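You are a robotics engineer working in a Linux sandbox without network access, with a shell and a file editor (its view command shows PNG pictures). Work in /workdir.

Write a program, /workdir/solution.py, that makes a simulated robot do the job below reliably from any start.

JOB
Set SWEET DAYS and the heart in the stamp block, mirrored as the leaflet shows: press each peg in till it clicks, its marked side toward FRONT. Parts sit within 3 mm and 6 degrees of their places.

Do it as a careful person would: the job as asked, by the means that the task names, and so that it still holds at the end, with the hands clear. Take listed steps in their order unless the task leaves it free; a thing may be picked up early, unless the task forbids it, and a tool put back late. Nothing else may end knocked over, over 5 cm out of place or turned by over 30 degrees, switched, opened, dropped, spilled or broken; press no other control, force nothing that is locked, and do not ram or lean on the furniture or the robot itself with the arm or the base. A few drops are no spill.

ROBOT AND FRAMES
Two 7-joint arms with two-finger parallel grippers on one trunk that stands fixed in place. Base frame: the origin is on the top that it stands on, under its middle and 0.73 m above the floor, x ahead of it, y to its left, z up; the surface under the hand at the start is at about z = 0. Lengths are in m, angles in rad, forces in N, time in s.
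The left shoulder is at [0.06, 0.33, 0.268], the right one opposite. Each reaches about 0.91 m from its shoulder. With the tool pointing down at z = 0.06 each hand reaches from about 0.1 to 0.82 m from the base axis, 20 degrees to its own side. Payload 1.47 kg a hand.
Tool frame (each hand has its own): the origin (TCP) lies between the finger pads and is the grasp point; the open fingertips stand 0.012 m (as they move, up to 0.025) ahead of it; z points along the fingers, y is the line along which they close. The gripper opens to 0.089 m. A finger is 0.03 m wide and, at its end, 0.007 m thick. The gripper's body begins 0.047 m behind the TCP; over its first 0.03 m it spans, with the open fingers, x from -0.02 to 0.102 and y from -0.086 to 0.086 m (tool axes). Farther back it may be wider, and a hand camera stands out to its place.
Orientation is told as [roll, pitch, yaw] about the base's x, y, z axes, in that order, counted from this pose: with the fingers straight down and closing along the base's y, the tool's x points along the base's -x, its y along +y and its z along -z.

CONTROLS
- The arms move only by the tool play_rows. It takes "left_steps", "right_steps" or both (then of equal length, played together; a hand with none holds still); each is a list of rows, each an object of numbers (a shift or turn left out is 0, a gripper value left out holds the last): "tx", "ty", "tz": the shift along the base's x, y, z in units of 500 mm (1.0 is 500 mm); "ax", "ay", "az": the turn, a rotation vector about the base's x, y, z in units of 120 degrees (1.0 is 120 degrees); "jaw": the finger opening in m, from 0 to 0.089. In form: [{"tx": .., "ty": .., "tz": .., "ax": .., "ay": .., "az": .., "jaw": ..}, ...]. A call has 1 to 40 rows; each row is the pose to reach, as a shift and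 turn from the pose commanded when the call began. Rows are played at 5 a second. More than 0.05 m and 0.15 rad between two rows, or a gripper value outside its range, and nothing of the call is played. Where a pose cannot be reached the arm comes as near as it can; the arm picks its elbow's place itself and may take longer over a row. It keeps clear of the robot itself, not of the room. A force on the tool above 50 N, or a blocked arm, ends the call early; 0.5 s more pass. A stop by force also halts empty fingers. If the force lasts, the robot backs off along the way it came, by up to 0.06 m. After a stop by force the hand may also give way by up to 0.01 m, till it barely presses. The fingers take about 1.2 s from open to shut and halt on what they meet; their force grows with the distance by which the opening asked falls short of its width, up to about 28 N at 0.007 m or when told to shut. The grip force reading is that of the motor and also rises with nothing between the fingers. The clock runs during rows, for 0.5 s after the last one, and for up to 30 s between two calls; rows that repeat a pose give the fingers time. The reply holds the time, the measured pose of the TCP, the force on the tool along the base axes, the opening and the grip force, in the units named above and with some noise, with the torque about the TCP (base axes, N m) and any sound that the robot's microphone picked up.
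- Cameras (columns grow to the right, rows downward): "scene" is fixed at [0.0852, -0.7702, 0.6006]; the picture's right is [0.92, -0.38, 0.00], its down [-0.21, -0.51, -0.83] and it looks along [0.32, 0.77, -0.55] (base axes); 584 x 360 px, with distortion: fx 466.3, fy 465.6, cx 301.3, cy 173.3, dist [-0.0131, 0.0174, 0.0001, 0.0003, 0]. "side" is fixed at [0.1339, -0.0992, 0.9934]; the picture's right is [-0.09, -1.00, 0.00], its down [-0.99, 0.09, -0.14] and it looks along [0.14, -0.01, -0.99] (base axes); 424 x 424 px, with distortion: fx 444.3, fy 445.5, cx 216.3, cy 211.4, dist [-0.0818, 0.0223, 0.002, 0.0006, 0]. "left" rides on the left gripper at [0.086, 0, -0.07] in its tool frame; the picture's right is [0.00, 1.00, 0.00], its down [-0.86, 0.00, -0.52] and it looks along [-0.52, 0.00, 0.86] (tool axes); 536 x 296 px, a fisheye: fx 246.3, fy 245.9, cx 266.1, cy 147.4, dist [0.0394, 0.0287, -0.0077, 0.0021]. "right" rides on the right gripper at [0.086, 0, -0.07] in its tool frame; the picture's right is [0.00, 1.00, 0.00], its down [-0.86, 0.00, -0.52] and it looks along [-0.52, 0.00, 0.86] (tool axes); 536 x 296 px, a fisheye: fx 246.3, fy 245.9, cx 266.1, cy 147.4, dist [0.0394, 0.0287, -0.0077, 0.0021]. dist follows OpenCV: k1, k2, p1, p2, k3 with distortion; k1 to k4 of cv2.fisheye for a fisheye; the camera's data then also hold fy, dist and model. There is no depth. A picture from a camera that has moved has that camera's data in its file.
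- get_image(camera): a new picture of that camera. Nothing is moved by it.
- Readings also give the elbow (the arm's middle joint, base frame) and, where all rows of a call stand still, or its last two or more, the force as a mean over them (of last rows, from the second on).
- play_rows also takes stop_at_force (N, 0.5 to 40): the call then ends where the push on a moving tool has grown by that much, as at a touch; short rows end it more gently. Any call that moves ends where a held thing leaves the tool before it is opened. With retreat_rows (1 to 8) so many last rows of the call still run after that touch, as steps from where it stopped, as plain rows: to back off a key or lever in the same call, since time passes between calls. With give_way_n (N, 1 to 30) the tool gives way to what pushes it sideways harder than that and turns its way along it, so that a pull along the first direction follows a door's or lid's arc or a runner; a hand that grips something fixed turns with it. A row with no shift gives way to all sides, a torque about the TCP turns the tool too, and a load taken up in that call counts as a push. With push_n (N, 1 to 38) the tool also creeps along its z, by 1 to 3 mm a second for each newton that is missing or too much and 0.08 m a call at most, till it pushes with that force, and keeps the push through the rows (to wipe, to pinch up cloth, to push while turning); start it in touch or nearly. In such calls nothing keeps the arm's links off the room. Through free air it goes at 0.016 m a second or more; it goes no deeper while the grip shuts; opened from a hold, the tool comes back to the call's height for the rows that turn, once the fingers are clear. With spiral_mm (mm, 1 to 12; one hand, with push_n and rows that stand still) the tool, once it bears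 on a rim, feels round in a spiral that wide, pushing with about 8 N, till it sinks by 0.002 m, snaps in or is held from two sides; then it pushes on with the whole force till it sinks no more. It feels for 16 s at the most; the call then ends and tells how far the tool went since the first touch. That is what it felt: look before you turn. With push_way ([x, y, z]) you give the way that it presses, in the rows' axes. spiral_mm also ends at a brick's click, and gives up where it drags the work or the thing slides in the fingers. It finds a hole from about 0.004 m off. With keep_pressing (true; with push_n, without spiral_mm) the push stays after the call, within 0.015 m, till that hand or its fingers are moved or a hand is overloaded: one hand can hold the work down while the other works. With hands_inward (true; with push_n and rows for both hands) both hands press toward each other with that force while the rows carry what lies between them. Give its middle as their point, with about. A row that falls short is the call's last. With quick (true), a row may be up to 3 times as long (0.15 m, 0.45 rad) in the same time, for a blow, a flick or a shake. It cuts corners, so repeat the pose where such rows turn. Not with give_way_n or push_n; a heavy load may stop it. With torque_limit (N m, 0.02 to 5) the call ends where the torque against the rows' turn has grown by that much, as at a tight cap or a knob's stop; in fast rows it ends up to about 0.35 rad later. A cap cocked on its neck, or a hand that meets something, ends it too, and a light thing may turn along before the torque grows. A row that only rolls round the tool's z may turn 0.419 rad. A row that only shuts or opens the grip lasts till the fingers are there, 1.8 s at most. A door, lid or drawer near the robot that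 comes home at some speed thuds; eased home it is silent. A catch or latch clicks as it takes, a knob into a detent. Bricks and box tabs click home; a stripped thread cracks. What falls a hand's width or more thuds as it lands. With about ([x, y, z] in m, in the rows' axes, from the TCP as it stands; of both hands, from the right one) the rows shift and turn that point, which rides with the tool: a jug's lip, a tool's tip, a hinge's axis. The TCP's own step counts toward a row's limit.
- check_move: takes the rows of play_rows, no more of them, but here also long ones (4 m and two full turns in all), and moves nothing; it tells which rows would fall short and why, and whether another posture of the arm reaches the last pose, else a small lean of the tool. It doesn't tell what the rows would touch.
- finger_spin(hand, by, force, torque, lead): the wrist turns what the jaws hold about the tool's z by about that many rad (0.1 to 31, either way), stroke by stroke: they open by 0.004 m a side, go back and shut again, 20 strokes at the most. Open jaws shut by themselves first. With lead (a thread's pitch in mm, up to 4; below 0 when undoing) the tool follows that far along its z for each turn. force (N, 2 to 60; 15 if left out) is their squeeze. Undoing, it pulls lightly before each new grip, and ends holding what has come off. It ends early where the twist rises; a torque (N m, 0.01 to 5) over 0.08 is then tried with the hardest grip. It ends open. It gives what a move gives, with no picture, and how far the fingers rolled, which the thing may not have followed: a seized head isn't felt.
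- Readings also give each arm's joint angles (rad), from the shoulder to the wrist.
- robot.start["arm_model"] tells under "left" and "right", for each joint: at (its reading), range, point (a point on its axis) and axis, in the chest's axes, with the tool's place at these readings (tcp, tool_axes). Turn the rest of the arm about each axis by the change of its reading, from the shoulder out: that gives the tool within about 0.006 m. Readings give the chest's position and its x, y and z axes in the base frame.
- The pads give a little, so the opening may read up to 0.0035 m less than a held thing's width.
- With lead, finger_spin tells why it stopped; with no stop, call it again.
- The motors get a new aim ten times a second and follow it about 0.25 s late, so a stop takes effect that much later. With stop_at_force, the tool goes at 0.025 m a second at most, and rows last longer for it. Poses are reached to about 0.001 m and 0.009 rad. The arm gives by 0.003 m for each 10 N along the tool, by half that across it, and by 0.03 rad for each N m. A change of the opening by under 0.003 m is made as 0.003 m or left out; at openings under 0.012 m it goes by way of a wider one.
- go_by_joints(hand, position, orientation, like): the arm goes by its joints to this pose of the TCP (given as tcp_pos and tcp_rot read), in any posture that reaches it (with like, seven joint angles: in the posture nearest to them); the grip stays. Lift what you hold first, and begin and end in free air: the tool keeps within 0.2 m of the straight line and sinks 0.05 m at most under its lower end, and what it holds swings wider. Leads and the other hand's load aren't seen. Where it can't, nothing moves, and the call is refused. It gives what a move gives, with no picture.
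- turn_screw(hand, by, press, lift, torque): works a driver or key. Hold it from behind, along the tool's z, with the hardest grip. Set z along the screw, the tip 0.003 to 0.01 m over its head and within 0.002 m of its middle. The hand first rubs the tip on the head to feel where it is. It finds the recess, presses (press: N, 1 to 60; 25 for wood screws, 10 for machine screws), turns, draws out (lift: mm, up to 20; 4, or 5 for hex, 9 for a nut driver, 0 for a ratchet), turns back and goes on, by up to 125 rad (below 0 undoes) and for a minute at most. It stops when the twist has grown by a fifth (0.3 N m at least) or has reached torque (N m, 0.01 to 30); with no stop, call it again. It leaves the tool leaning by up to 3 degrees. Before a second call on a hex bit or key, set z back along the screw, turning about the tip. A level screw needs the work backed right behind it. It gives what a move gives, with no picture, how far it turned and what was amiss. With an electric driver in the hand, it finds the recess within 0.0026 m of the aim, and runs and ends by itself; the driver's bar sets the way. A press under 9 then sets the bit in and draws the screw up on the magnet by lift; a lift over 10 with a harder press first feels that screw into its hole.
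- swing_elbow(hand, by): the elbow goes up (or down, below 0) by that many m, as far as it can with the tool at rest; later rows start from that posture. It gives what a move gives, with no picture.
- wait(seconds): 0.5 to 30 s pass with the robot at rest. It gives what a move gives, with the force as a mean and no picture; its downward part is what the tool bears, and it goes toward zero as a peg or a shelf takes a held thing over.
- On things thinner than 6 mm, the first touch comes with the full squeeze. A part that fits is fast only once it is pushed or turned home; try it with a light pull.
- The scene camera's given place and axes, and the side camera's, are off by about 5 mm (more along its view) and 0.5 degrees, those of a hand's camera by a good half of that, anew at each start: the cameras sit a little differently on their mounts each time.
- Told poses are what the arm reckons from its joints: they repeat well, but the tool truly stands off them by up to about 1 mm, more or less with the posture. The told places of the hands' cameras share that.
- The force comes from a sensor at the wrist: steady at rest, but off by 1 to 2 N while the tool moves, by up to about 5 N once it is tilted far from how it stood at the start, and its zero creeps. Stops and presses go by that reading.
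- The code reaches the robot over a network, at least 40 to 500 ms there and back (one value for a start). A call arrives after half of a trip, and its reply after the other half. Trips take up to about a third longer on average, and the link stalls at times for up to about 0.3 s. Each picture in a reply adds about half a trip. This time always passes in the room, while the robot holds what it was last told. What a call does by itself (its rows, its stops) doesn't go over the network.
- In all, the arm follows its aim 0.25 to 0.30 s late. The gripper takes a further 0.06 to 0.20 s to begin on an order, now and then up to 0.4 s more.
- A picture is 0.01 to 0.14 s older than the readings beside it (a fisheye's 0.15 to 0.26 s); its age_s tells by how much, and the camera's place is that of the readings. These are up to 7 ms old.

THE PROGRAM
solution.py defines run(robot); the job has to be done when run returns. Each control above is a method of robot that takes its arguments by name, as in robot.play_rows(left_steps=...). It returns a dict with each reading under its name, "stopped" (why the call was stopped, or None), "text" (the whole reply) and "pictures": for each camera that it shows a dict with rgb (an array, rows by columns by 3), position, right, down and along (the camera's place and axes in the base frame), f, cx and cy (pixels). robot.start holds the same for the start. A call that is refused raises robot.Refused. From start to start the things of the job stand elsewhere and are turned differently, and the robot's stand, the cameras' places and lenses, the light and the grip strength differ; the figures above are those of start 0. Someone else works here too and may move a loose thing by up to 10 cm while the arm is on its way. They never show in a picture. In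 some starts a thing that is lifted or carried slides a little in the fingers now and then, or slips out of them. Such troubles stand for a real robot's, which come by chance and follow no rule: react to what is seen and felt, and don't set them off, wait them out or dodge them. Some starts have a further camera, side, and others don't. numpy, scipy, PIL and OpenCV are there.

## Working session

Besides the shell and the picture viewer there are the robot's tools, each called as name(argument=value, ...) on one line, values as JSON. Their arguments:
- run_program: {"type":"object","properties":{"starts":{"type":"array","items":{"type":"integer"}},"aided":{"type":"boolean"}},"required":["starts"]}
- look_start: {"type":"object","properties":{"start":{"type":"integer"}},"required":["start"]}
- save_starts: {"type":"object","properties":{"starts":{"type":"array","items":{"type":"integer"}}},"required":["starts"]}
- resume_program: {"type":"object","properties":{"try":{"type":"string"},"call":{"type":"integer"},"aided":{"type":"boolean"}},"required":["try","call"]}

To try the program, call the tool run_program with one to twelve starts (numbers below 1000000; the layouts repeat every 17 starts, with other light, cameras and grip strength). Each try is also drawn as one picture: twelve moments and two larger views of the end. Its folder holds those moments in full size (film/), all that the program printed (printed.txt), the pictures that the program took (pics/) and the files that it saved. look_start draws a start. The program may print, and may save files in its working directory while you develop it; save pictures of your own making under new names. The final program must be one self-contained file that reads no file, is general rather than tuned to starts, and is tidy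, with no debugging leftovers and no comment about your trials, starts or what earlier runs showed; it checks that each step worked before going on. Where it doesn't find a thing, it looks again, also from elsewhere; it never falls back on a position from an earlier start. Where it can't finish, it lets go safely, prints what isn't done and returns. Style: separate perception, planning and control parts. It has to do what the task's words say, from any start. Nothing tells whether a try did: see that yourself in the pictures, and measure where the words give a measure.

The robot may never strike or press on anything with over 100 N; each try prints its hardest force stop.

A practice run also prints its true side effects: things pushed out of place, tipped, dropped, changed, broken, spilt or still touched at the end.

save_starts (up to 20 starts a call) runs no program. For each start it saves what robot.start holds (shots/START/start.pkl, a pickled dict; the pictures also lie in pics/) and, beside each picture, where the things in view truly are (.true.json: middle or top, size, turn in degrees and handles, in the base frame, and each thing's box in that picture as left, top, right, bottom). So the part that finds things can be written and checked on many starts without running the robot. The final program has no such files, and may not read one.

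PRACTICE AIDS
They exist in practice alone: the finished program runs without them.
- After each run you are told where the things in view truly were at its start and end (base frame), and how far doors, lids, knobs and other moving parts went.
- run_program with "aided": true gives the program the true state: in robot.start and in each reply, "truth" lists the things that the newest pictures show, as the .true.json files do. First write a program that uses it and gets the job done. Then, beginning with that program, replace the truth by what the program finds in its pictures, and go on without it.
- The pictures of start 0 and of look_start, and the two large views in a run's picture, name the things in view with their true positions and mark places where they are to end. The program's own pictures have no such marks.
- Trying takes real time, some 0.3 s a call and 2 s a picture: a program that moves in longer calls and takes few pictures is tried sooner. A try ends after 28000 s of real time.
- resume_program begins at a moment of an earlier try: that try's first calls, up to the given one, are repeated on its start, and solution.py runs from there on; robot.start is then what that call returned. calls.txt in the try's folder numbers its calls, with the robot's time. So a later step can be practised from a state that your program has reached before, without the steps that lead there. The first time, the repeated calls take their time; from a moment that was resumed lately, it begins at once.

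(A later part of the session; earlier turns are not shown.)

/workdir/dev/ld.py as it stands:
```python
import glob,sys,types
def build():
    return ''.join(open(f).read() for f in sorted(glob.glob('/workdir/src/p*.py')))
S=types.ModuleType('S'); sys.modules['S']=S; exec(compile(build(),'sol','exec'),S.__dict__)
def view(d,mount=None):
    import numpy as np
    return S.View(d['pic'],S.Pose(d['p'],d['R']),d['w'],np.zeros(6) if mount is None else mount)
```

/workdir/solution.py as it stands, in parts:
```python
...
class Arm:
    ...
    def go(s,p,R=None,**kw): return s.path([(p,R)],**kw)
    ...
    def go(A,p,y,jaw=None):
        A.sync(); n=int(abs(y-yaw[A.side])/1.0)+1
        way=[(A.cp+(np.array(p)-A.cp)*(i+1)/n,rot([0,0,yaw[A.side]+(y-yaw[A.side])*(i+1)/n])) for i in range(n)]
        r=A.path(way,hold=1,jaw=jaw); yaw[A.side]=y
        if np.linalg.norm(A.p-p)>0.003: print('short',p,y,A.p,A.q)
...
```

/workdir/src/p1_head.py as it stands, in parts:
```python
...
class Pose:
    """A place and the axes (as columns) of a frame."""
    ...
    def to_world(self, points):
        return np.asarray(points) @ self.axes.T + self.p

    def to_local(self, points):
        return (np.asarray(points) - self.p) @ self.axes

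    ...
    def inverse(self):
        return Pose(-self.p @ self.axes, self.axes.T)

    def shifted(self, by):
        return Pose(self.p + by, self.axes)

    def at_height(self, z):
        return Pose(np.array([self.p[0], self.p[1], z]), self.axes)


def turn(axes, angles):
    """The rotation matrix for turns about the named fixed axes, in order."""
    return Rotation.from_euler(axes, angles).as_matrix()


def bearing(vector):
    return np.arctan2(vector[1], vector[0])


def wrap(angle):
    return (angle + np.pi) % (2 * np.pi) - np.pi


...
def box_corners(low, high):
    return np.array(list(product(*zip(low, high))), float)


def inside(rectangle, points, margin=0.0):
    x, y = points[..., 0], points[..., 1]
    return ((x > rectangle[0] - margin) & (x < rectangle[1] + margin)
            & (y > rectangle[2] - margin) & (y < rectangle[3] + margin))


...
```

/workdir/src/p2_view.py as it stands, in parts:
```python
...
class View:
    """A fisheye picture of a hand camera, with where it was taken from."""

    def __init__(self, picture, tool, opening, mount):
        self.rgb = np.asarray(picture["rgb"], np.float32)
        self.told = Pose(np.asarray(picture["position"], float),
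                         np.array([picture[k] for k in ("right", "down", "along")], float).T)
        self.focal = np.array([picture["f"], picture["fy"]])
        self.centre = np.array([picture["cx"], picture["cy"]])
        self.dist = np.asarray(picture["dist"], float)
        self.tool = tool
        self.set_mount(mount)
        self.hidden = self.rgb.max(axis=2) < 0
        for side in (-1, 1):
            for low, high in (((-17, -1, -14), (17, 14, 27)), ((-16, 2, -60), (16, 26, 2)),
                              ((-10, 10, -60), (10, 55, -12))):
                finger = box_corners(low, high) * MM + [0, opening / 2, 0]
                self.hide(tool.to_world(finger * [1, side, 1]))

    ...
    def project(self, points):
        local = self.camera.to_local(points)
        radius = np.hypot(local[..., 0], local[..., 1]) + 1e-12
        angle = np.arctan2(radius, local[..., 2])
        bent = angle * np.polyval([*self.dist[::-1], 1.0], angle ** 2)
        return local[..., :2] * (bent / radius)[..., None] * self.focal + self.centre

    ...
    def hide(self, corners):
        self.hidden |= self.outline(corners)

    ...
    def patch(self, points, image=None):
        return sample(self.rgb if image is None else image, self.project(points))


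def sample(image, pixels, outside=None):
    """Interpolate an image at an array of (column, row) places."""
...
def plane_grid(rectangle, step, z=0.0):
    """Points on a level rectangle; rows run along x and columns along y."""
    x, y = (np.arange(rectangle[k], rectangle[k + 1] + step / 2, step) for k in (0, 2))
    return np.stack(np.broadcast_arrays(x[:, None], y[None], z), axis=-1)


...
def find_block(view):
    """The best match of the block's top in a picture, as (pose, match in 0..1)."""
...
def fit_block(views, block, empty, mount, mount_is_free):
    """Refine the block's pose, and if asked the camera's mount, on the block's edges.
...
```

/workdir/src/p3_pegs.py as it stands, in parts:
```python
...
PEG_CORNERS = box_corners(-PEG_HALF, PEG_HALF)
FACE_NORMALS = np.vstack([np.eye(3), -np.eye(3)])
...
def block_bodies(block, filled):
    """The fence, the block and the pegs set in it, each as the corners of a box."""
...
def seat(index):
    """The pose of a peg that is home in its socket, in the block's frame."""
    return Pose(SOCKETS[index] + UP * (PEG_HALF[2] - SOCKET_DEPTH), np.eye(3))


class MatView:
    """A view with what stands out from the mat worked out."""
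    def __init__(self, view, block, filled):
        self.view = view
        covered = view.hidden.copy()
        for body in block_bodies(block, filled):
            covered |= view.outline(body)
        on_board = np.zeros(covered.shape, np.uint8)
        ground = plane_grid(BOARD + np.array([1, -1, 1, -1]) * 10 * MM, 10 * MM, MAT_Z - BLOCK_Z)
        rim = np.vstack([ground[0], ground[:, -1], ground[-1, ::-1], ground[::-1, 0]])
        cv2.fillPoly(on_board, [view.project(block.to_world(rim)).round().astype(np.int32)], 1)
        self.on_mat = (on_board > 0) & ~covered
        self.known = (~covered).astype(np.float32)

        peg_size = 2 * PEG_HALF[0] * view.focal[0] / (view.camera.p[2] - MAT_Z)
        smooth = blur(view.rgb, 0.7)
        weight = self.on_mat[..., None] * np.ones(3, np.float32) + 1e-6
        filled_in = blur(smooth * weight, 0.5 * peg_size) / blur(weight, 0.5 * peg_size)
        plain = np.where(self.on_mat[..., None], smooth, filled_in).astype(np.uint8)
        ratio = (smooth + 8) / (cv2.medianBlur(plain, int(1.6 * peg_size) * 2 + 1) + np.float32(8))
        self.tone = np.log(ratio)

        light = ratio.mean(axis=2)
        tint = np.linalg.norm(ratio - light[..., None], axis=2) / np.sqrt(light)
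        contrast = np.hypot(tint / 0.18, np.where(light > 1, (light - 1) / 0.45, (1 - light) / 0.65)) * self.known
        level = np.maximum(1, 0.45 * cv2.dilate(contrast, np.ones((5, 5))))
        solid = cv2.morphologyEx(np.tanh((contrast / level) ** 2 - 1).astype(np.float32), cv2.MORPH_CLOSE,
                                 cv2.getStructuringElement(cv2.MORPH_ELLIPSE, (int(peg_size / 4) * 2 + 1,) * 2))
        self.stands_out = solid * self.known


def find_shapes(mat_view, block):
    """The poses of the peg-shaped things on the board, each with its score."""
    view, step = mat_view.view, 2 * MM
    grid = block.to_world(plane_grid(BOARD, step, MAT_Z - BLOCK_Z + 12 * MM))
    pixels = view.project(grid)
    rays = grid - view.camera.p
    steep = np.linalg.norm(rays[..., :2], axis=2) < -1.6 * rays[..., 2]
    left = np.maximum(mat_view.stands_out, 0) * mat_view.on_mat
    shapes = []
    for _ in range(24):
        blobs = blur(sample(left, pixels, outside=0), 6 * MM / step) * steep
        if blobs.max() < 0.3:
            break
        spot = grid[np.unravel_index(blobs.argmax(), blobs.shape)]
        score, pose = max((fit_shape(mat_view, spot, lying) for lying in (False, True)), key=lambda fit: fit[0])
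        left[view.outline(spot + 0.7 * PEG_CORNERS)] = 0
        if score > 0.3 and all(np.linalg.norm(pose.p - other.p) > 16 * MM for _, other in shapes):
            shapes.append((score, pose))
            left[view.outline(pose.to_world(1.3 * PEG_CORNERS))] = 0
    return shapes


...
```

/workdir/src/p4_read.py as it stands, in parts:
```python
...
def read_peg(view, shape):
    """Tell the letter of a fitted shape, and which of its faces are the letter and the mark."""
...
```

```bash
cd /workdir
python - <<'EOF'
s=open('/workdir/src/p2_view.py').read()
s=s.replace('''    def __init__(self, picture, tool, opening, mount):
        self.rgb = np.asarray(picture["rgb"], np.float32)
''','''    def __init__(self, picture, tool, opening, mount, white):
        self.rgb = np.asarray(picture["rgb"], np.float32)
        self.white = white
''')
s+='''

def white_of(view, block):
    """The colour that the block's white top has in this camera."""
    middle = plane_grid(np.array([-10, 10, -60, 60]) * MM, 2 * MM)
    white = np.median(view.patch(block.to_world(middle)), axis=(0, 1)) + 1
    return white / white.mean()
'''
open('/workdir/src/p2_view.py','w').write(s)
s=open('/workdir/dev/ld.py').read()
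s=s.replace("np.zeros(6) if mount is None else mount)","np.zeros(6) if mount is None else mount,np.array([.94,.96,1.1]))")
open('/workdir/dev/ld.py','w').write(s)

s=open('/workdir/src/p3_pegs.py').read()
s=s.replace('''        self.stands_out = solid * self.known

''','''        self.stands_out = solid * self.known

    def shows_well(self, pose):
        """Whether a peg there would be seen from above and hardly hidden."""
        ray = pose.p - self.view.camera.p
        known = sample(self.known, self.view.project(pose.to_world(PEG_CORNERS)), outside=0)
        return np.linalg.norm(ray[:2]) < -1.3 * ray[2] and known.mean() > 0.7

''')
s=s.replace('''    """The poses of the peg-shaped things on the board, each with its score."""''','''    """The poses of the peg-shaped things that lie in plain view on the board."""''')
s=s.replace("for _, other in shapes):\n            shapes.append((score, pose))","for other in shapes):\n            shapes.append(pose)")
s=s.replace("    return shapes\n","    return [pose for pose in shapes if mat_view.shows_well(pose)]\n")
open('/workdir/src/p3_pegs.py','w').write(s)
s=open('/workdir/src/p4_read.py').read()
s+='''

def update_pegs(remembered, view, block, filled):
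    """The loose pegs in a picture, and those remembered at places that it doesn't show."""
    mat_view = MatView(view, block, filled)
    seen = [read_peg(view, shape) for shape in find_shapes(mat_view, block)]
    unseen = [old for old in remembered if not mat_view.shows_well(old.pose)
              and all(np.linalg.norm(old.pose.p - new.pose.p) > 17 * MM for new in seen)]
    return seen, unseen
'''
open('/workdir/src/p4_read.py','w').write(s)
EOF
cat > src/p5_plan.py <<'EOF'


# --------------------------------------------------------------------------
# Planning
# --------------------------------------------------------------------------
# A tool pose is told by its heading, the way from the fingers to the camera,
# and its tilt, which raises the camera. The fingers always close level.

LOOK_Z = 100 * MM
TRAVEL_Z = 125 * MM
GRIP_DEPTH = 13 * MM
MOST_TWIST = 2.65
GRIPPER_BODY = np.array([[(-22, -72, -75), (22, 72, -14)], [(-37, -55, -150), (37, 55, -75)],
                         [(20, -30, -110), (97, 30, -62)], [(20, -30, -110), (110, 30, -80)],
                         [(-56, -17, -118), (-33, 17, -81)], [(-50, -50, -260), (50, 50, -150)]]) * MM


def tool_pose(p, heading, tilt=0.0):
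    return Pose(np.asarray(p, float), turn("yz", [-tilt, heading]) * [1, -1, -1])


def heading_of(tool):
    return bearing(tool.axes[:, 1]) + np.pi / 2


def tilt_of(tool):
    return np.arctan2(tool.axes[2, 0], -tool.axes[2, 2])


def twist(shoulder, tool):
    """How far the wrist is rolled from the middle of its range."""
    return wrap(heading_of(tool) - bearing(tool.p - shoulder))


def stretch(shoulder, point):
    return np.linalg.norm((point - shoulder)[:2])


def interpolate(shoulder, waypoints, step, angle_step):
    """Evenly spaced poses after the first waypoint; the wrist never rolls through its stop."""
    values = [np.r_[pose.p, bearing(pose.p - shoulder) + twist(shoulder, pose), tilt_of(pose)] for pose in waypoints]
    poses = []
    for start, end in zip(values, values[1:]):
        count = max(np.linalg.norm((end - start)[:3]) / step, np.linalg.norm((end - start)[3:]) / angle_step)
        poses += [tool_pose(v[:3], *v[3:]) for v in np.linspace(start, end, int(np.ceil(count)) + 1)[1:]]
    return poses


def route(start, goal):
    """Waypoints that go up, across and down."""
    return [pose.at_height(max(pose.p[2], TRAVEL_Z)) for pose in (start, goal)] + [goal]


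class Surroundings:
    """What the hand has to keep clear of."""

    def __init__(self, block, filled, loose_pegs):
        self.block = block
        bodies = block_bodies(block, filled) + [peg.pose.to_world(PEG_CORNERS) for peg in loose_pegs]
        self.points = np.vstack([self.lattice(corners) for corners in bodies])

    @staticmethod
    def lattice(corners):
        sides = corners[[4, 2, 1]] - corners[0]
        shares = [np.linspace(0, 1, int(np.linalg.norm(side) / (10 * MM)) + 2) for side in sides]
        return corners[0] + np.stack(np.meshgrid(*shares), axis=-1).reshape(-1, 3) @ sides

    def clearance(self, tool, opening):
        """The least room between the hand and anything but the mat under its fingers."""
        finger = np.array([(-FINGER_HALF, opening / 2, -14 * MM), (FINGER_HALF, opening / 2 + 11 * MM, FINGERTIP)])
        boxes = np.array([finger, finger * [1, -1, 1], *GRIPPER_BODY])
        outside = (np.abs(tool.to_local(self.points)[:, None] - boxes.mean(axis=1))
                   - np.abs(boxes[:, 1] - boxes[:, 0]) / 2)
        to_things = (np.linalg.norm(np.maximum(outside, 0), axis=2) + np.minimum(outside.max(axis=2), 0)).min()

        corners = tool.to_world(np.vstack([box_corners(*box) for box in GRIPPER_BODY]))
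        local = self.block.to_local(corners)
        off_board = np.maximum(0.11, 1.4 * (local[:, 0] - BOARD[1]))
        return min(to_things, (corners[:, 2] - np.where(inside(BOARD, local), MAT_Z, off_board)).min())

    def free_spots(self):
        """Places on the mat where a peg can stand and be gripped from any side."""
        spots = self.block.to_world(plane_grid(BOARD + np.array([1, -1, 1, -1]) * 45 * MM, 23 * MM)).reshape(-1, 3)
        return [spot for spot in spots if np.linalg.norm((self.points - spot)[:, :2], axis=1).min() > 45 * MM]


@dataclass
class Plan:
    """Where to grip a peg, and where the tool is when it lets go."""
    peg: Peg
    grasp: Pose
    release: Pose

    @property
    def grip(self):
        """The peg's pose in the tool's frame."""
        return self.grasp.inverse() @ self.peg.pose

    @property
    def width(self):
        return 2 * extent(self.peg.pose, self.grasp.axes[:, 1])


def extent(pose, direction):
    """How far a peg reaches from its middle in a direction."""
    return np.abs(direction @ pose.axes) @ PEG_HALF


def level_directions(pose):
    return [axis for axis in FACE_NORMALS @ pose.axes.T if abs(axis[2]) < 0.5]


def opening_for(peg, grasp):
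    return 2 * extent(peg.pose, grasp.axes[:, 1]) + 13 * MM


def look_poses(shoulder, peg):
    """Views over the peg's four corners, each showing its top and two sides; the easiest first."""
    ahead = (peg.pose.p - shoulder) * [1, 1, 0]
    place = peg.pose.p + ahead * max(0.225 / np.linalg.norm(ahead) - 1, 0)
    poses = [tool_pose(place, bearing(side) + np.pi / 4).at_height(LOOK_Z) for side in level_directions(peg.pose)]
    return sorted((pose for pose in poses if abs(twist(shoulder, pose)) < MOST_TWIST),
                  key=lambda pose: abs(twist(shoulder, pose)))


def grasp_from_above(peg, direction, offset, tilt=0.0):
    """The fingertips reach GRIP_DEPTH under the peg's top, offset from its middle along direction."""
    tool = tool_pose(np.zeros(3), bearing(direction), tilt)
    lowest = extent(peg.pose, UP) - GRIP_DEPTH + FINGER_HALF * abs(np.sin(tilt))
    return tool.shifted(peg.pose.p + offset * direction + lowest * UP - FINGERTIP * tool.axes[:, 2])


def grasp_for_tipping(peg, direction, tilt):
    """A leaning grasp that leaves the peg's far face free to be set on the mat."""
    tool = tool_pose(np.zeros(3), bearing(direction), tilt)
    corner = peg.pose.p - direction * (extent(peg.pose, direction) - 4.5 * MM)
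    corner[2] = MAT_Z + 3 * MM + 2 * FINGER_HALF * abs(np.sin(tilt))
    return tool.shifted(corner - tool.to_world([-FINGER_HALF, 0, FINGERTIP]))


def put_down(grip, spot, heading, tilt):
    """The tool pose at which the held peg touches the mat at a spot."""
    tool = tool_pose(np.zeros(3), heading, tilt)
    peg = tool @ grip
    return tool.shifted(np.r_[spot[:2], MAT_Z + extent(peg, UP)] - peg.p)


def setting_plans(shoulder, peg, room, index):
    """Ways to take a standing peg straight to its socket.

    The fingers close on the marked side and its opposite, since the gaps within a row are too
    narrow for them, and are offset to miss the peg that was set before."""
    plans = []
    for sign in (1, -1):
        grasp = grasp_from_above(peg, sign * peg.pose.axes[:, 1], sign * 5 * MM)
        release = room.block @ seat(index) @ peg.pose.inverse() @ grasp
        roll = max(abs(twist(shoulder, grasp)), abs(twist(shoulder, release)))
        if roll < MOST_TWIST and room.clearance(grasp, opening_for(peg, grasp)) > 1 * MM:
            plans.append((roll, Plan(peg, grasp, release)))
    return [plan for _, plan in sorted(plans, key=lambda item: item[0])]


def releases(shoulder, grip, start, room, tilt, twists, stretches):
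    """Free places to put down the held peg, the near and roomy ones first."""
    options = []
    for spot, roll in product(room.free_spots(), twists):
        if stretches[0] < stretch(shoulder, spot) < stretches[1]:
            release = put_down(grip, spot, bearing(spot - shoulder) + roll, tilt)
            clearance = room.clearance(release, 35 * MM)
            wrist = release.to_world([0, 0, -0.25])
            if clearance > 6 * MM and abs(wrist[1]) < abs(shoulder[1]) + 0.1:
                effort = np.linalg.norm(release.p - start.p) + 0.04 * abs(roll - twist(shoulder, start))
                options.append((effort - 10 * min(clearance, 18 * MM), release))
    return [release for _, release in sorted(options, key=lambda item: item[0])]


def tipping_plans(shoulder, peg, room):
    """Ways to turn a peg by a quarter: from its side to its foot, or from its head to its side."""
    directions = [peg.pose.axes[:, 2]] if peg.lies else level_directions(peg.pose)
    plans = []
    for direction in directions:
        grasp = grasp_for_tipping(peg, direction, np.radians(-30))
        if abs(twist(shoulder, grasp)) < MOST_TWIST and room.clearance(grasp, opening_for(peg, grasp)) > 3 * MM:
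            places = releases(shoulder, grasp.inverse() @ peg.pose, grasp, room, np.radians(60),
                              np.radians([-100, -80, -60, 60, 80, 100]), (0.34, 0.52))
            plans += [Plan(peg, grasp, release) for release in places[:12:4]]
    return plans


def shifting_plans(shoulder, peg, room):
    """Ways to move a peg, as it is, from an awkward place to a roomy one."""
    options = []
    for direction, offset, tilt in product(level_directions(peg.pose), (0, -9 * MM, 9 * MM), (0, -0.4, 0.4)):
        grasp = grasp_from_above(peg, direction, offset, tilt)
        if abs(twist(shoulder, grasp)) < MOST_TWIST:
            clearance = min(room.clearance(grasp, opening_for(peg, grasp)), 4 * MM)
            strain = max(0.17 - stretch(shoulder, grasp.to_world([0, 0, -0.25])) + 0.05, 0)
            cost = 0.1 * abs(offset) + 0.1 * strain + (2 * abs(tilt) + 0.2 * abs(twist(shoulder, grasp))) * MM
            options.append((cost - clearance, grasp))
    for _, grasp in sorted(options, key=lambda item: item[0])[:6]:
        grip = grasp.inverse() @ peg.pose
        twists = np.radians(np.arange(-135, 136, 45))
        for release in releases(shoulder, grip, grasp, room, tilt_of(grasp), twists, (0.3, 0.5))[:40]:
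            moved = replace(peg, pose=release @ grip)
            if peg.stands or tipping_plans(shoulder, moved, room):
                yield Plan(peg, grasp, release)
                break
EOF
cat > src/p6_control.py <<'EOF'


# --------------------------------------------------------------------------
# Control: one hand
# --------------------------------------------------------------------------

class Mishap(Exception):
    """A step didn't work, and may be tried anew."""


class Hand:
    """An arm with its gripper and its camera."""

    def __init__(self, robot, side):
        self.robot, self.side = robot, side
        self.sign = 1 if side == "left" else -1
        self.shoulder = np.add(robot.start["arm_model"][side]["point"][0], robot.start["chest position"])
        self.mount, self.white = np.zeros(6), np.ones(3)
        self.block = None
        self.is_parked = False
        self.note(robot.start)

    def note(self, reply):
        self.pose = Pose(np.array(reply[f"{self.side}_tcp_pos"]),
                         turn("xyz", reply[f"{self.side}_tcp_rot"]) * [-1, 1, -1])
        self.opening = reply[f"{self.side}_width"]
        return reply

    def rows(self, poses, jaw=None):
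        rows = []
        for pose in poses:
            shift = (pose.p - self.pose.p) / 0.5
            spin = Rotation.from_matrix(pose.axes @ self.pose.axes.T).as_rotvec() / np.radians(120)
            row = dict(zip(("tx", "ty", "tz", "ax", "ay", "az"), map(float, np.r_[shift, spin])))
            rows.append(row if jaw is None else {**row, "jaw": float(jaw)})
        return {f"{self.side}_steps": rows}

    def play(self, poses, jaw=None, **options):
        self.is_parked = False
        return self.note(self.robot.play_rows(**self.rows(poses, jaw), **options))

    def can_follow(self, waypoints):
        poses = interpolate(self.shoulder, [self.pose, *waypoints], 0.3, 0.6)
        return self.robot.check_move(**self.rows(poses))["text"].startswith("every row is in reach")

    def move(self, waypoints, jaw=None):
        """Go through waypoints in free air."""
        poses = interpolate(self.shoulder, [self.pose, *waypoints], 0.03, 0.13)
        for first in range(0, len(poses), 22):
            part = poses[first:first + 22]
            reply = self.play(part, jaw)
            if reply["stopped"] or np.linalg.norm(self.pose.p - part[-1].p) > 8 * MM:
                raise Mishap(f"the {self.side} hand didn't arrive: {reply['stopped'] or 'out of reach'}")

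    def travel(self, goal, jaw=None):
        self.move(route(self.pose, goal), jaw)

    def rise(self):
        self.move([self.pose.at_height(max(self.pose.p[2], TRAVEL_Z))])

    def feel_toward(self, goal, force):
        """Go slowly to a pose; tells whether something was touched on the way."""
        poses = interpolate(self.shoulder, [self.pose, goal], 4 * MM, 0.05)
        return bool(self.play(poses, stop_at_force=force)["stopped"])

    def set_jaw(self, opening):
        self.play([self.pose], opening)

    def go_upright(self, place):
        """Go to a place high up, with the elbow raised and the wrist in the middle of its range."""
        self.move([self.pose.at_height(max(self.pose.p[2], 0.18))])
        swing = -self.sign * bearing(place - self.shoulder)
        self.is_parked = False
        reply = self.note(self.robot.go_by_joints(
            hand=self.side, position=list(map(float, place)), orientation=[0.0, 0.0, np.pi],
            like=[float(swing), -0.3, 0.0, 2.3, 0.0, 1.1, float(swing)]))
        if reply["stopped"]:
            raise Mishap(f"the {self.side} hand didn't arrive: {reply['stopped']}")

    def park(self):
        if not self.is_parked:
            self.go_upright(self.shoulder + [0.3, 0.07 * self.sign, 0.02])
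            self.is_parked = True

    def look(self):
        self.play([self.pose])
        picture = self.note(self.robot.get_image(camera=self.side))["pictures"][self.side]
        return View(picture, self.pose, self.opening, self.mount, self.white)

    def holds(self, width):
        return abs(self.opening + 1 * MM - width) < 3 * MM

    def take(self, plan):
        """Grip the peg of a plan and lift it."""
        self.travel(plan.grasp.shifted(28 * MM * UP), opening_for(plan.peg, plan.grasp))
        if self.feel_toward(plan.grasp, 5):
            raise Mishap("the fingers met something on their way down")
        self.set_jaw(0)
        if not self.holds(plan.width):
            raise Mishap("the fingers didn't close on the peg")
        self.rise()

    def let_go(self, width):
        self.set_jaw(width + 12 * MM)
        self.rise()
EOF
cat > src/p7_job.py <<'EOF'


# --------------------------------------------------------------------------
# Control: the job
# --------------------------------------------------------------------------

# Where the hand goes to look over its side of the board, in the block's frame.
LOOKOUTS = np.array([(0, 190, 190), (100, 190, 170), (-40, 250, 150), (60, 90, 150), (60, 280, 150)]) * MM


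class Job:
    def __init__(self, robot):
        self.hands = [Hand(robot, side) for side in ("left", "right")]
        self.loose = []
        self.done = 0

    def use(self, hand):
        for other in self.hands:
            if other is not hand:
                other.park()
        return hand

    def calibrate(self, hand):
        """Find the block, and from several views of it how the camera sits on the hand."""
        for x, y in ((0.42, 0.12), (0.3, 0.1), (0.5, 0.05), (0.4, 0.25)):
            self.use(hand).go_upright(np.array([x, y * hand.sign, 0.26]))
            views = [hand.look()]
            block, match = find_block(views[0])
            if match < 0.45:
                continue
            for roll in (-1.5, 0.0, 1.5):
                heading = bearing(block.p - hand.shoulder) / 2 + roll
                hand.travel(tool_pose(block.p, heading).at_height(TRAVEL_Z), 40 * MM)
                views.append(hand.look())
            block, mount, agreement = fit_block(views, block, range(len(SOCKETS)), np.zeros(6), True)
            if agreement > 0.55:
                hand.block, hand.mount, hand.white = block, mount, white_of(views[2], block)
                return
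        raise Mishap("the stamp block wasn't found")

    def observe(self, hand):
        seen, unseen = update_pegs(self.loose, hand.look(), hand.block, range(self.done))
        self.loose = seen + unseen
        return seen

    def survey(self, hand, lookout):
        self.use(hand).go_upright(hand.block.to_world(lookout * [1, hand.sign, 1]))
        self.observe(hand)

    def hands_for(self, peg):
        """Both hands, the one that reaches the peg more easily first."""
        return sorted(self.hands, key=lambda hand: stretch(hand.shoulder, peg.pose.p))

    def inspect(self, hand, guess):
        """Look closely at a peg till it is read for certain; None if that fails."""
        for pose in look_poses(hand.shoulder, guess):
            self.use(hand).travel(pose, 45 * MM)
            near = [peg for peg in self.observe(hand) if np.linalg.norm(peg.pose.p - guess.pose.p) < 20 * MM]
            if near and near[0].is_sure:
                return near[0]
            if not near and guess not in self.loose:
                return None
        return None

    def find(self, letter):
        """A loose peg with the letter, read from close by."""
        for lookout in [None, *LOOKOUTS]:
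            for hand in sorted(self.hands, key=lambda hand: hand.is_parked):
                if lookout is not None:
                    self.survey(hand, lookout)
                likely = [peg for peg in self.loose if peg.fit[letter] > -0.3]
                for guess in sorted(likely, key=lambda peg: -peg.fit[letter] - 0.1 * peg.stands)[:3]:
                    peg = self.inspect(self.hands_for(guess)[0], guess)
                    if peg and peg.letter == letter:
                        return peg
        raise Mishap(f"no peg {letter} was found")

    def room(self, hand, peg):
        return Surroundings(hand.block, range(self.done), [other for other in self.loose if other is not peg])

    def first_feasible(self, hand, plans):
        for plan in plans:
            if hand.can_follow(route(hand.pose, plan.grasp) + route(plan.grasp, plan.release)):
                return plan
        return None

    def advance(self, letter):
        """Bring the next peg one step nearer to its socket."""
        peg = self.find(letter)
        for hand in self.hands_for(peg):
            if hand.is_parked:
                self.survey(hand, LOOKOUTS[0])
                peg = self.inspect(hand, peg)
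                if not peg:
                    raise Mishap("the peg was lost from view")
            room = self.room(hand, peg)
            if peg.stands:
                if plan := self.first_feasible(hand, setting_plans(hand.shoulder, peg, room, self.done)):
                    return self.set_peg(hand, plan)
            elif plan := self.first_feasible(hand, tipping_plans(hand.shoulder, peg, room)):
                return self.move_peg(hand, plan)
            if plan := self.first_feasible(hand, shifting_plans(hand.shoulder, peg, room)):
                return self.move_peg(hand, plan)
        raise Mishap(f"no way was found to grip peg {letter}")

    def move_peg(self, hand, plan):
        """Take a peg and put it down on the mat."""
        hand.take(plan)
        self.loose.remove(plan.peg)
        hand.travel(plan.release.shifted(12 * MM * UP))
        hand.look()
        hand.feel_toward(plan.release.shifted(-3 * MM * UP), 3)
        self.loose.append(replace(plan.peg, pose=plan.release @ plan.grip))
        hand.let_go(plan.width)

    def set_peg(self, hand, plan):
        """Take a standing peg and press it into the next socket."""
        hand.take(plan)
        self.loose.remove(plan.peg)
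        grip = plan.grip
        hand.travel(plan.release.shifted(32 * MM * UP))
        view = hand.look()
        view.hide((hand.pose @ grip).to_world(1.3 * PEG_CORNERS))
        for body in block_bodies(hand.block, range(self.done))[2:]:
            view.hide(body)
        block, _, agreement = fit_block([view], hand.block, range(self.done, len(SOCKETS)), hand.mount, False)
        if agreement > 0.55:
            hand.block = block
        home = hand.block @ seat(self.done) @ grip.inverse()
        hand.move([home.shifted((SOCKET_DEPTH + 3 * MM) * UP)])
        reply = hand.play([hand.pose], push_n=22, spiral_mm=4)
        hand.let_go(plan.width)
        self.done += 1

    def work(self):
        for hand in self.hands:
            hand.park()
        for hand in self.hands:
            self.calibrate(hand)
            self.survey(hand, LOOKOUTS[0])
        steps = 0
        while self.done < len(LETTERS):
            before = self.done
            try:
                self.advance(LETTERS[self.done])
            except Mishap as mishap:
                print(f"{LETTERS[self.done]}: {mishap}")
                for hand in self.hands:
                    if not hand.is_parked:
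                        hand.let_go(27 * MM)
            steps = steps + 1 if self.done == before else 0
            if steps > 8:
                raise Mishap(f"peg {LETTERS[self.done]} could not be set")


def run(robot):
    job = Job(robot)
    try:
        job.work()
    except (Mishap, robot.Refused) as trouble:
        print(f"Not done: {trouble}. Still to set: {' '.join(LETTERS[job.done:])}")
    for hand in job.hands:
        hand.park()
EOF
cat > dev/dbg.py <<'EOF'


# ---- DEV LOGGING (not in the final program) ----
import pickle as _pk, time as _tm, traceback as _tb
np.set_printoptions(precision=1, suppress=True, linewidth=220)
_LOG=open('log.txt','w'); _DATA=[]; _ST=dict(t=0,truth=None,n=0,job=None,calls=0)
def _log(*a): print('%3d %5.1f'%(_ST['calls'],_ST['t']),*a,file=_LOG,flush=True)
def _ps(p): return '%s h%.0f t%.0f'%(p.p*1000,np.degrees(wrap(heading_of(p))),np.degrees(tilt_of(p)))
def _near(p):
    T=[t for t in (_ST['truth'] or []) if 'peg' in t['name']]
    if not T: return ''
    t=min(T,key=lambda t:np.linalg.norm(np.array(t['centre'])-p)); return '| true %s d%s yaw %s tilt %s'%(t['name'][:4],(np.array(t['centre'])-p)*1000,t['yaw'],t['tilt'])
_note=Hand.note
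def note(self,r):
    _note(self,r); _ST['t']=r.get('t',0); self.r=r
    if r.get('truth'): _ST['truth']=r['truth']
    return r
Hand.note=note
class _Robot:
    def __init__(s,robot): s.robot=robot; s.start=robot.start; s.Refused=robot.Refused
    def __getattr__(s,name):
        def call(**kw):
            _ST['calls']+=1
            try: r=getattr(s.robot,name)(**kw)
            except s.Refused as e: _log('REFUSED',name,e); raise
            if name=='check_move':
                if not r['text'].startswith('every row'): _log('check:',r['text'][:150])
                return r
            side=kw.get('hand') or kw.get('camera') or ('left' if 'left_steps' in kw else 'right')
            _ST['t']=r['t']
            if r.get('stopped') or r.get('heard') or 'push_n' in kw or 'stop_at_force' in kw or 'out of reach' in r['text'] or name=='go_by_joints' or min(r[side+'_elbow'][2],1)<0.3:
                _log('  ',name,side,np.array(r[side+'_tcp_pos'])*1000,'F',np.array(r[side+'_wrist_force']),'w%.1f'%(r[side+'_width']*1000),'elb',np.array(r[side+'_elbow'])*100,'q',np.array(r[side+'_joint angles']),r.get('stopped') or '',r.get('heard') or '',[v for k,v in r.items() if 'first touch' in k] or '','OUT OF REACH' if 'out of reach' in r['text'] else '')
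            return r
        return call
def _wrap(owner,name,before=None,after=None):
    f=getattr(owner,name) if not isinstance(owner,dict) else owner[name]
    def g(*a,**k):
        if before: before(*a,**k)
        r=f(*a,**k)
        if after: after(r,*a,**k)
        return r
    if isinstance(owner,dict): owner[name]=g
    else: setattr(owner,name,g)
def _looked(v,h):
    import inspect
    _DATA.append(dict(tag=inspect.stack()[2].function,call=_ST['calls'],side=h.side,pic=h.r['pictures'][h.side],truth=h.r.get('truth'),p=h.pose.p,R=h.pose.axes,w=h.opening,mount=h.mount,white=h.white,block=None if h.block is None else (h.block.p,h.block.axes),done=_ST['job'].done,grip=_ST.get('grip')))
    if h.opening<0.029 and _ST.get('grip') is not None:
        g=h.pose@Pose(*_ST['grip']); _log('held',g.p*1000,_near(g.p))
_wrap(Hand,'look',after=_looked)
def _take(h,plan):
    _ST['grip']=(plan.grip.p,plan.grip.axes); _log('TAKE',h.side,plan.peg.letter,'grasp',_ps(plan.grasp),'tw%.0f'%np.degrees(twist(h.shoulder,plan.grasp)),'release',_ps(plan.release),'tw%.0f'%np.degrees(twist(h.shoulder,plan.release)))
_wrap(Hand,'take',before=_take)
_wrap(Job,'inspect',after=lambda p,j,h,g:_log('inspect',h.side,g.letter,'->',*( (p.letter,'stands' if p.stands else 'lies' if p.lies else 'head',p.pose.p*1000,'yaw %.0f'%np.degrees(wrap(bearing(p.pose.axes[:,0])-np.pi/2) if p.stands else bearing(p.pose.axes[:,2])),_near(p.pose.p)) if p else (None,))))
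_wrap(Job,'survey',after=lambda r,j,h,l:_log('survey',h.side,len(j.loose),[p.letter for p in j.loose]))
_wrap(globals(),'fit_block',after=lambda r,*a:_log('block',r[0].p*1000,'%.2f'%np.degrees(bearing(r[0].axes[:,0])),'agree %.2f'%r[2],*( (r[1][:3]*1000,) if a[4] else ())))
_wrap(Job,'__init__',after=lambda r,j,robot:_ST.update(job=j))
_wrap(Mishap,'__init__',before=lambda s,m:_log('MISHAP',m))
_run=run
def run(robot):
    t0=_tm.process_time()
    try: _run(_Robot(robot))
    except Exception: _log(_tb.format_exc()); print(_tb.format_exc()[-600:])
    _log('end cpu %.0f'%(_tm.process_time()-t0)); _pk.dump(_DATA,open('data.pkl','wb'))
EOF
cat > dev/mk.py <<'EOF'
import glob,sys
s=''.join(open(f).read() for f in sorted(glob.glob('/workdir/src/p*.py')))
if 'dbg' in sys.argv: s+=open('/workdir/dev/dbg.py').read()
compile(s,'solution.py','exec'); open('/workdir/solution.py','w').write(s); print(len(s.splitlines()),'lines')
EOF
python dev/mk.py dbg
```

```text
1114 lines
```

run_program(starts=[2,15], aided=true)

```text
start 2: the program ran to its end; ended at 12 s after 5 calls; force stops 0; side effects: none; picture: runs/008_start2/film.png
truly, at the start (base frame, m): pink letter peg middle [0.42, 0.225, 0.027], turned 98.0 degrees; teal letter peg middle [0.3, -0.14, 0.032], turned -90.0 degrees; yellow letter peg middle [0.294, 0.124, 0.027], turned -152.0 degrees; yellow letter peg middle [0.43, -0.23, 0.032], turned 90.0 degrees; purple letter peg middle [0.3, -0.23, 0.032], turned -180.0 degrees; blue letter peg middle [0.365, 0.185, 0.032], turned -90.0 degrees; orange letter peg middle [0.43, -0.14, 0.032], turned -75.0 degrees; green letter peg middle [0.3, 0.23, 0.032], turned -110.0 degrees; pink letter peg middle [0.43, 0.14, 0.032], turned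 -90.0 degrees; red heart peg middle [0.365, -0.185, 0.032], turned -90.0 degrees; stamp block middle [0.36, 0.0, 0.033], turned -90.0 degrees; grey project board middle [0.38, 0.0, 0.014], turned -90.0 degrees; stamp leaflet middle [0.665, 0.0, 0.133], turned -90.0 degrees
truly, at the end (base frame, m): pink letter peg middle [0.42, 0.225, 0.027], turned 98.0 degrees; teal letter peg middle [0.3, -0.14, 0.032], turned -90.0 degrees; yellow letter peg middle [0.294, 0.124, 0.027], turned -152.0 degrees; yellow letter peg middle [0.43, -0.23, 0.032], turned 90.0 degrees; purple letter peg middle [0.3, -0.23, 0.032], turned -180.0 degrees; blue letter peg middle [0.365, 0.185, 0.032], turned -90.0 degrees; orange letter peg middle [0.43, -0.14, 0.032], turned -75.0 degrees; green letter peg middle [0.3, 0.23, 0.032], turned -110.0 degrees; pink letter peg middle [0.43, 0.14, 0.032], turned -90.0 degrees; red heart peg middle [0.365, -0.185, 0.032], turned -90.0 degrees; stamp block middle [0.36, 0.0, 0.033], turned -90.0 degrees; teal t-shirt middle [0.338, -0.5, 0.033], its own corners (two of the hem, then the upper outer ends) [[0.259, -0.447, 0.002], [0.434, -0.427, 0.005], [0.405, -0.495, 0.001], [0.316, -0.503, 0.001]], the middle of its top edge [0.402, -0.517, 0.002], 18% lying open; grey project board middle [0.38, 0.0, 0.014], turned -90.0 degrees; wooden heart middle [0.499, -0.46, 0.009], turned -75.0 degrees; stamp leaflet middle [0.665, 0.0, 0.133], turned -90.0 degrees
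^^^
  File "solution.py", line 1047, in run
    job.work()
    ~~~~~~~~^^
  File "solution.py", line 1027, in work
    self.calibrate(hand)
    ~~~~~~~~~~~~~~^^^^^^
  File "solution.py", line 915, in calibrate
    views = [hand.look()]
             ~~~~~~~~~^^
  File "solution.py", line 1090, in g
    r=f(*a,**k)
  File "solution.py", line 870, in look
    picture = self.note(self.robot.get_image(camera=self.side))["pictures"][self.side]
                        ~~~~~~~~~~~~~~~~~~~~^^^^^^^^^^^^^^^^^^
  File "solution.py", line 1081, in call
    _ST['t']=r['t']
             ~^^^^^
KeyError: 't'

start 15: the program ran to its end; ended at 10 s after 5 calls; force stops 0; side effects: none; picture: runs/008_start15/film.png
truly, at the start (base frame, m): pink letter peg middle [0.43, 0.33, 0.032], turned 0.0 degrees; teal letter peg middle [0.301, -0.059, 0.027], turned 76.0 degrees; yellow letter peg middle [0.286, 0.256, 0.027], turned 82.0 degrees; yellow letter peg middle [0.43, -0.13, 0.032], turned 90.0 degrees; purple letter peg middle [0.3, -0.13, 0.032], turned -180.0 degrees; blue letter peg middle [0.374, 0.292, 0.027], turned -65.0 degrees; orange letter peg middle [0.43, -0.04, 0.032], turned -75.0 degrees; green letter peg middle [0.303, 0.346, 0.027], turned 143.0 degrees; pink letter peg middle [0.436, 0.259, 0.027], turned 42.0 degrees; red heart peg middle [0.365, -0.085, 0.032], turned -90.0 degrees; stamp leaflet middle [0.66, 0.093, 0.133], turned -88.0 degrees; stamp block middle [0.36, 0.1, 0.033], turned -90.0 degrees; grey project board middle [0.38, 0.1, 0.014], turned -90.0 degrees
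truly, at the end (base frame, m): pink letter peg middle [0.43, 0.33, 0.032], turned 0.0 degrees; teal letter peg middle [0.301, -0.059, 0.027], turned 76.0 degrees; yellow letter peg middle [0.286, 0.256, 0.027], turned 82.0 degrees; yellow letter peg middle [0.43, -0.13, 0.032], turned 90.0 degrees; purple letter peg middle [0.3, -0.13, 0.032], turned -180.0 degrees; blue letter peg middle [0.374, 0.292, 0.027], turned -65.0 degrees; orange letter peg middle [0.43, -0.04, 0.032], turned -75.0 degrees; green letter peg middle [0.303, 0.346, 0.027], turned 143.0 degrees; pink letter peg middle [0.436, 0.259, 0.027], turned 42.0 degrees; red heart peg middle [0.365, -0.085, 0.032], turned -90.0 degrees; stamp block middle [0.36, 0.1, 0.033], turned -90.0 degrees; grey project board middle [0.38, 0.1, 0.014], turned -90.0 degrees; teal t-shirt middle [0.338, -0.4, 0.033], its own corners (two of the hem, then the upper outer ends) [[0.259, -0.347, 0.002], [0.434, -0.327, 0.005], [0.405, -0.395, 0.001], [0.316, -0.403, 0.001]], the middle of its top edge [0.402, -0.417, 0.002], 18% lying open; stamp leaflet middle [0.66, 0.093, 0.133], turned -88.0 degrees; wooden heart middle [0.499, -0.36, 0.009], turned -75.0 degrees
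^^^
  File "solution.py", line 1047, in run
    job.work()
    ~~~~~~~~^^
  File "solution.py", line 1027, in work
    self.calibrate(hand)
    ~~~~~~~~~~~~~~^^^^^^
  File "solution.py", line 915, in calibrate
    views = [hand.look()]
             ~~~~~~~~~^^
  File "solution.py", line 1090, in g
    r=f(*a,**k)
  File "solution.py", line 870, in look
    picture = self.note(self.robot.get_image(camera=self.side))["pictures"][self.side]
                        ~~~~~~~~~~~~~~~~~~~~^^^^^^^^^^^^^^^^^^
  File "solution.py", line 1081, in call
    _ST['t']=r['t']
             ~^^^^^
KeyError: 't'
```

```bash
cd /workdir; python - <<'EOF'
s=open('src/p6_control.py').read()
s=s.replace('''        self.play([self.pose])
        picture = self.note(self.robot.get_image(camera=self.side))["pictures"][self.side]
''','''        self.note(self.robot.wait(seconds=0.5))
        picture = self.robot.get_image(camera=self.side)["pictures"][self.side]
''')
open('src/p6_control.py','w').write(s)
s=open('dev/dbg.py').read()
s=s.replace("            side=kw.get('hand')","            if name=='get_image': _ST['pic']=r; _ST['truth']=r.get('truth'); return r\n            if name=='wait': return r\n            side=kw.get('hand')")
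s=s.replace("pic=h.r['pictures'][h.side],truth=h.r.get('truth')","pic=_ST['pic']['pictures'][h.side],truth=_ST['truth']")
s=s.replace("    if r.get('truth'): _ST['truth']=r['truth']\n","")
open('dev/dbg.py','w').write(s)
EOF
python dev/mk.py dbg; wc -l src/*; cat runs/008_start15/log.txt | head -5
```

```text
1115 lines
  117 src/p1_head.py
  185 src/p2_view.py
  141 src/p3_pegs.py
  133 src/p4_read.py
  207 src/p5_plan.py
  105 src/p6_control.py
  163 src/p7_job.py
 1051 total
  1   4.0    go_by_joints left [359.4 400.1 288.3] F [-0.5  0.  -0.1] w88.8 elb [-5.7 30.3 54. ] q [-0.2 -0.6 -0.   2.4  0.   1.3 -0.2]    
  2   7.4    go_by_joints right [ 359.9 -400.1  287.9] F [ 0.  -0.1  0.3] w88.8 elb [ -5.6 -30.3  54.1] q [-0.2 -0.6  0.   2.4 -0.   1.3 -0.2]    
  3   9.1    go_by_joints left [420.2 119.3 260.1] F [-0.5  0.1  0. ] w88.8 elb [ 5.5 33.1 56.6] q [ 0.5 -0.2  0.   2.2  0.   1.2  0.5]    
  5  10.0 Traceback (most recent call last):
  File "solution.py", line 1112, in run
```

run_program(starts=[15], aided=true)

```text
start 15: the program ran to its end; ended at 503 s after 326 calls; force stops 0; side effects: none; picture: runs/009_start15/film.png
truly, at the start (base frame, m): pink letter peg middle [0.43, 0.33, 0.032], turned 0.0 degrees; teal letter peg middle [0.301, -0.059, 0.027], turned 76.0 degrees; yellow letter peg middle [0.286, 0.256, 0.027], turned 82.0 degrees; yellow letter peg middle [0.43, -0.13, 0.032], turned 90.0 degrees; purple letter peg middle [0.3, -0.13, 0.032], turned -180.0 degrees; blue letter peg middle [0.374, 0.292, 0.027], turned -65.0 degrees; orange letter peg middle [0.43, -0.04, 0.032], turned -75.0 degrees; green letter peg middle [0.303, 0.346, 0.027], turned 143.0 degrees; pink letter peg middle [0.436, 0.259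, 0.027], turned 42.0 degrees; red heart peg middle [0.365, -0.085, 0.032], turned -90.0 degrees; stamp leaflet middle [0.66, 0.093, 0.133], turned -88.0 degrees; stamp block middle [0.36, 0.1, 0.033], turned -90.0 degrees; grey project board middle [0.38, 0.1, 0.014], turned -90.0 degrees
truly, at the end (base frame, m): pink letter peg middle [0.385, 0.054, 0.051], turned -90.0 degrees; teal letter peg middle [0.385, 0.077, 0.051], turned -90.0 degrees; yellow letter peg middle [0.385, 0.123, 0.051], turned -90.0 degrees; yellow letter peg middle [0.385, 0.1, 0.051], turned -90.0 degrees; purple letter peg middle [0.385, 0.146, 0.051], turned -89.0 degrees; blue letter peg middle [0.337, 0.054, 0.051], turned -91.0 degrees; orange letter peg middle [0.495, -0.096, 0.032], turned -62.0 degrees; green letter peg middle [0.303, 0.346, 0.027], turned 143.0 degrees; pink letter peg middle [0.436, 0.259, 0.027], turned 42.0 degrees; red heart peg middle [0.365, -0.085, 0.032], turned -90.0 degrees; teal t-shirt middle [0.338, -0.4, 0.033], its own corners (two of the hem, then the upper outer ends) [[0.259, -0.347, 0.002], [0.434, -0.327, 0.005], [0.405, -0.395, 0.001], [0.316, -0.403, 0.001]], the middle of its top edge [0.402, -0.417, 0.002], 18% lying open; wooden heart middle [0.499, -0.36, 0.009], turned -75.0 degrees; stamp block middle [0.361, 0.1, 0.033], turned -90.0 degrees; grey project board middle [0.38, 0.1, 0.014], turned -90.0 degrees
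Not done: peg A could not be set. Still to set: A Y S heart
```

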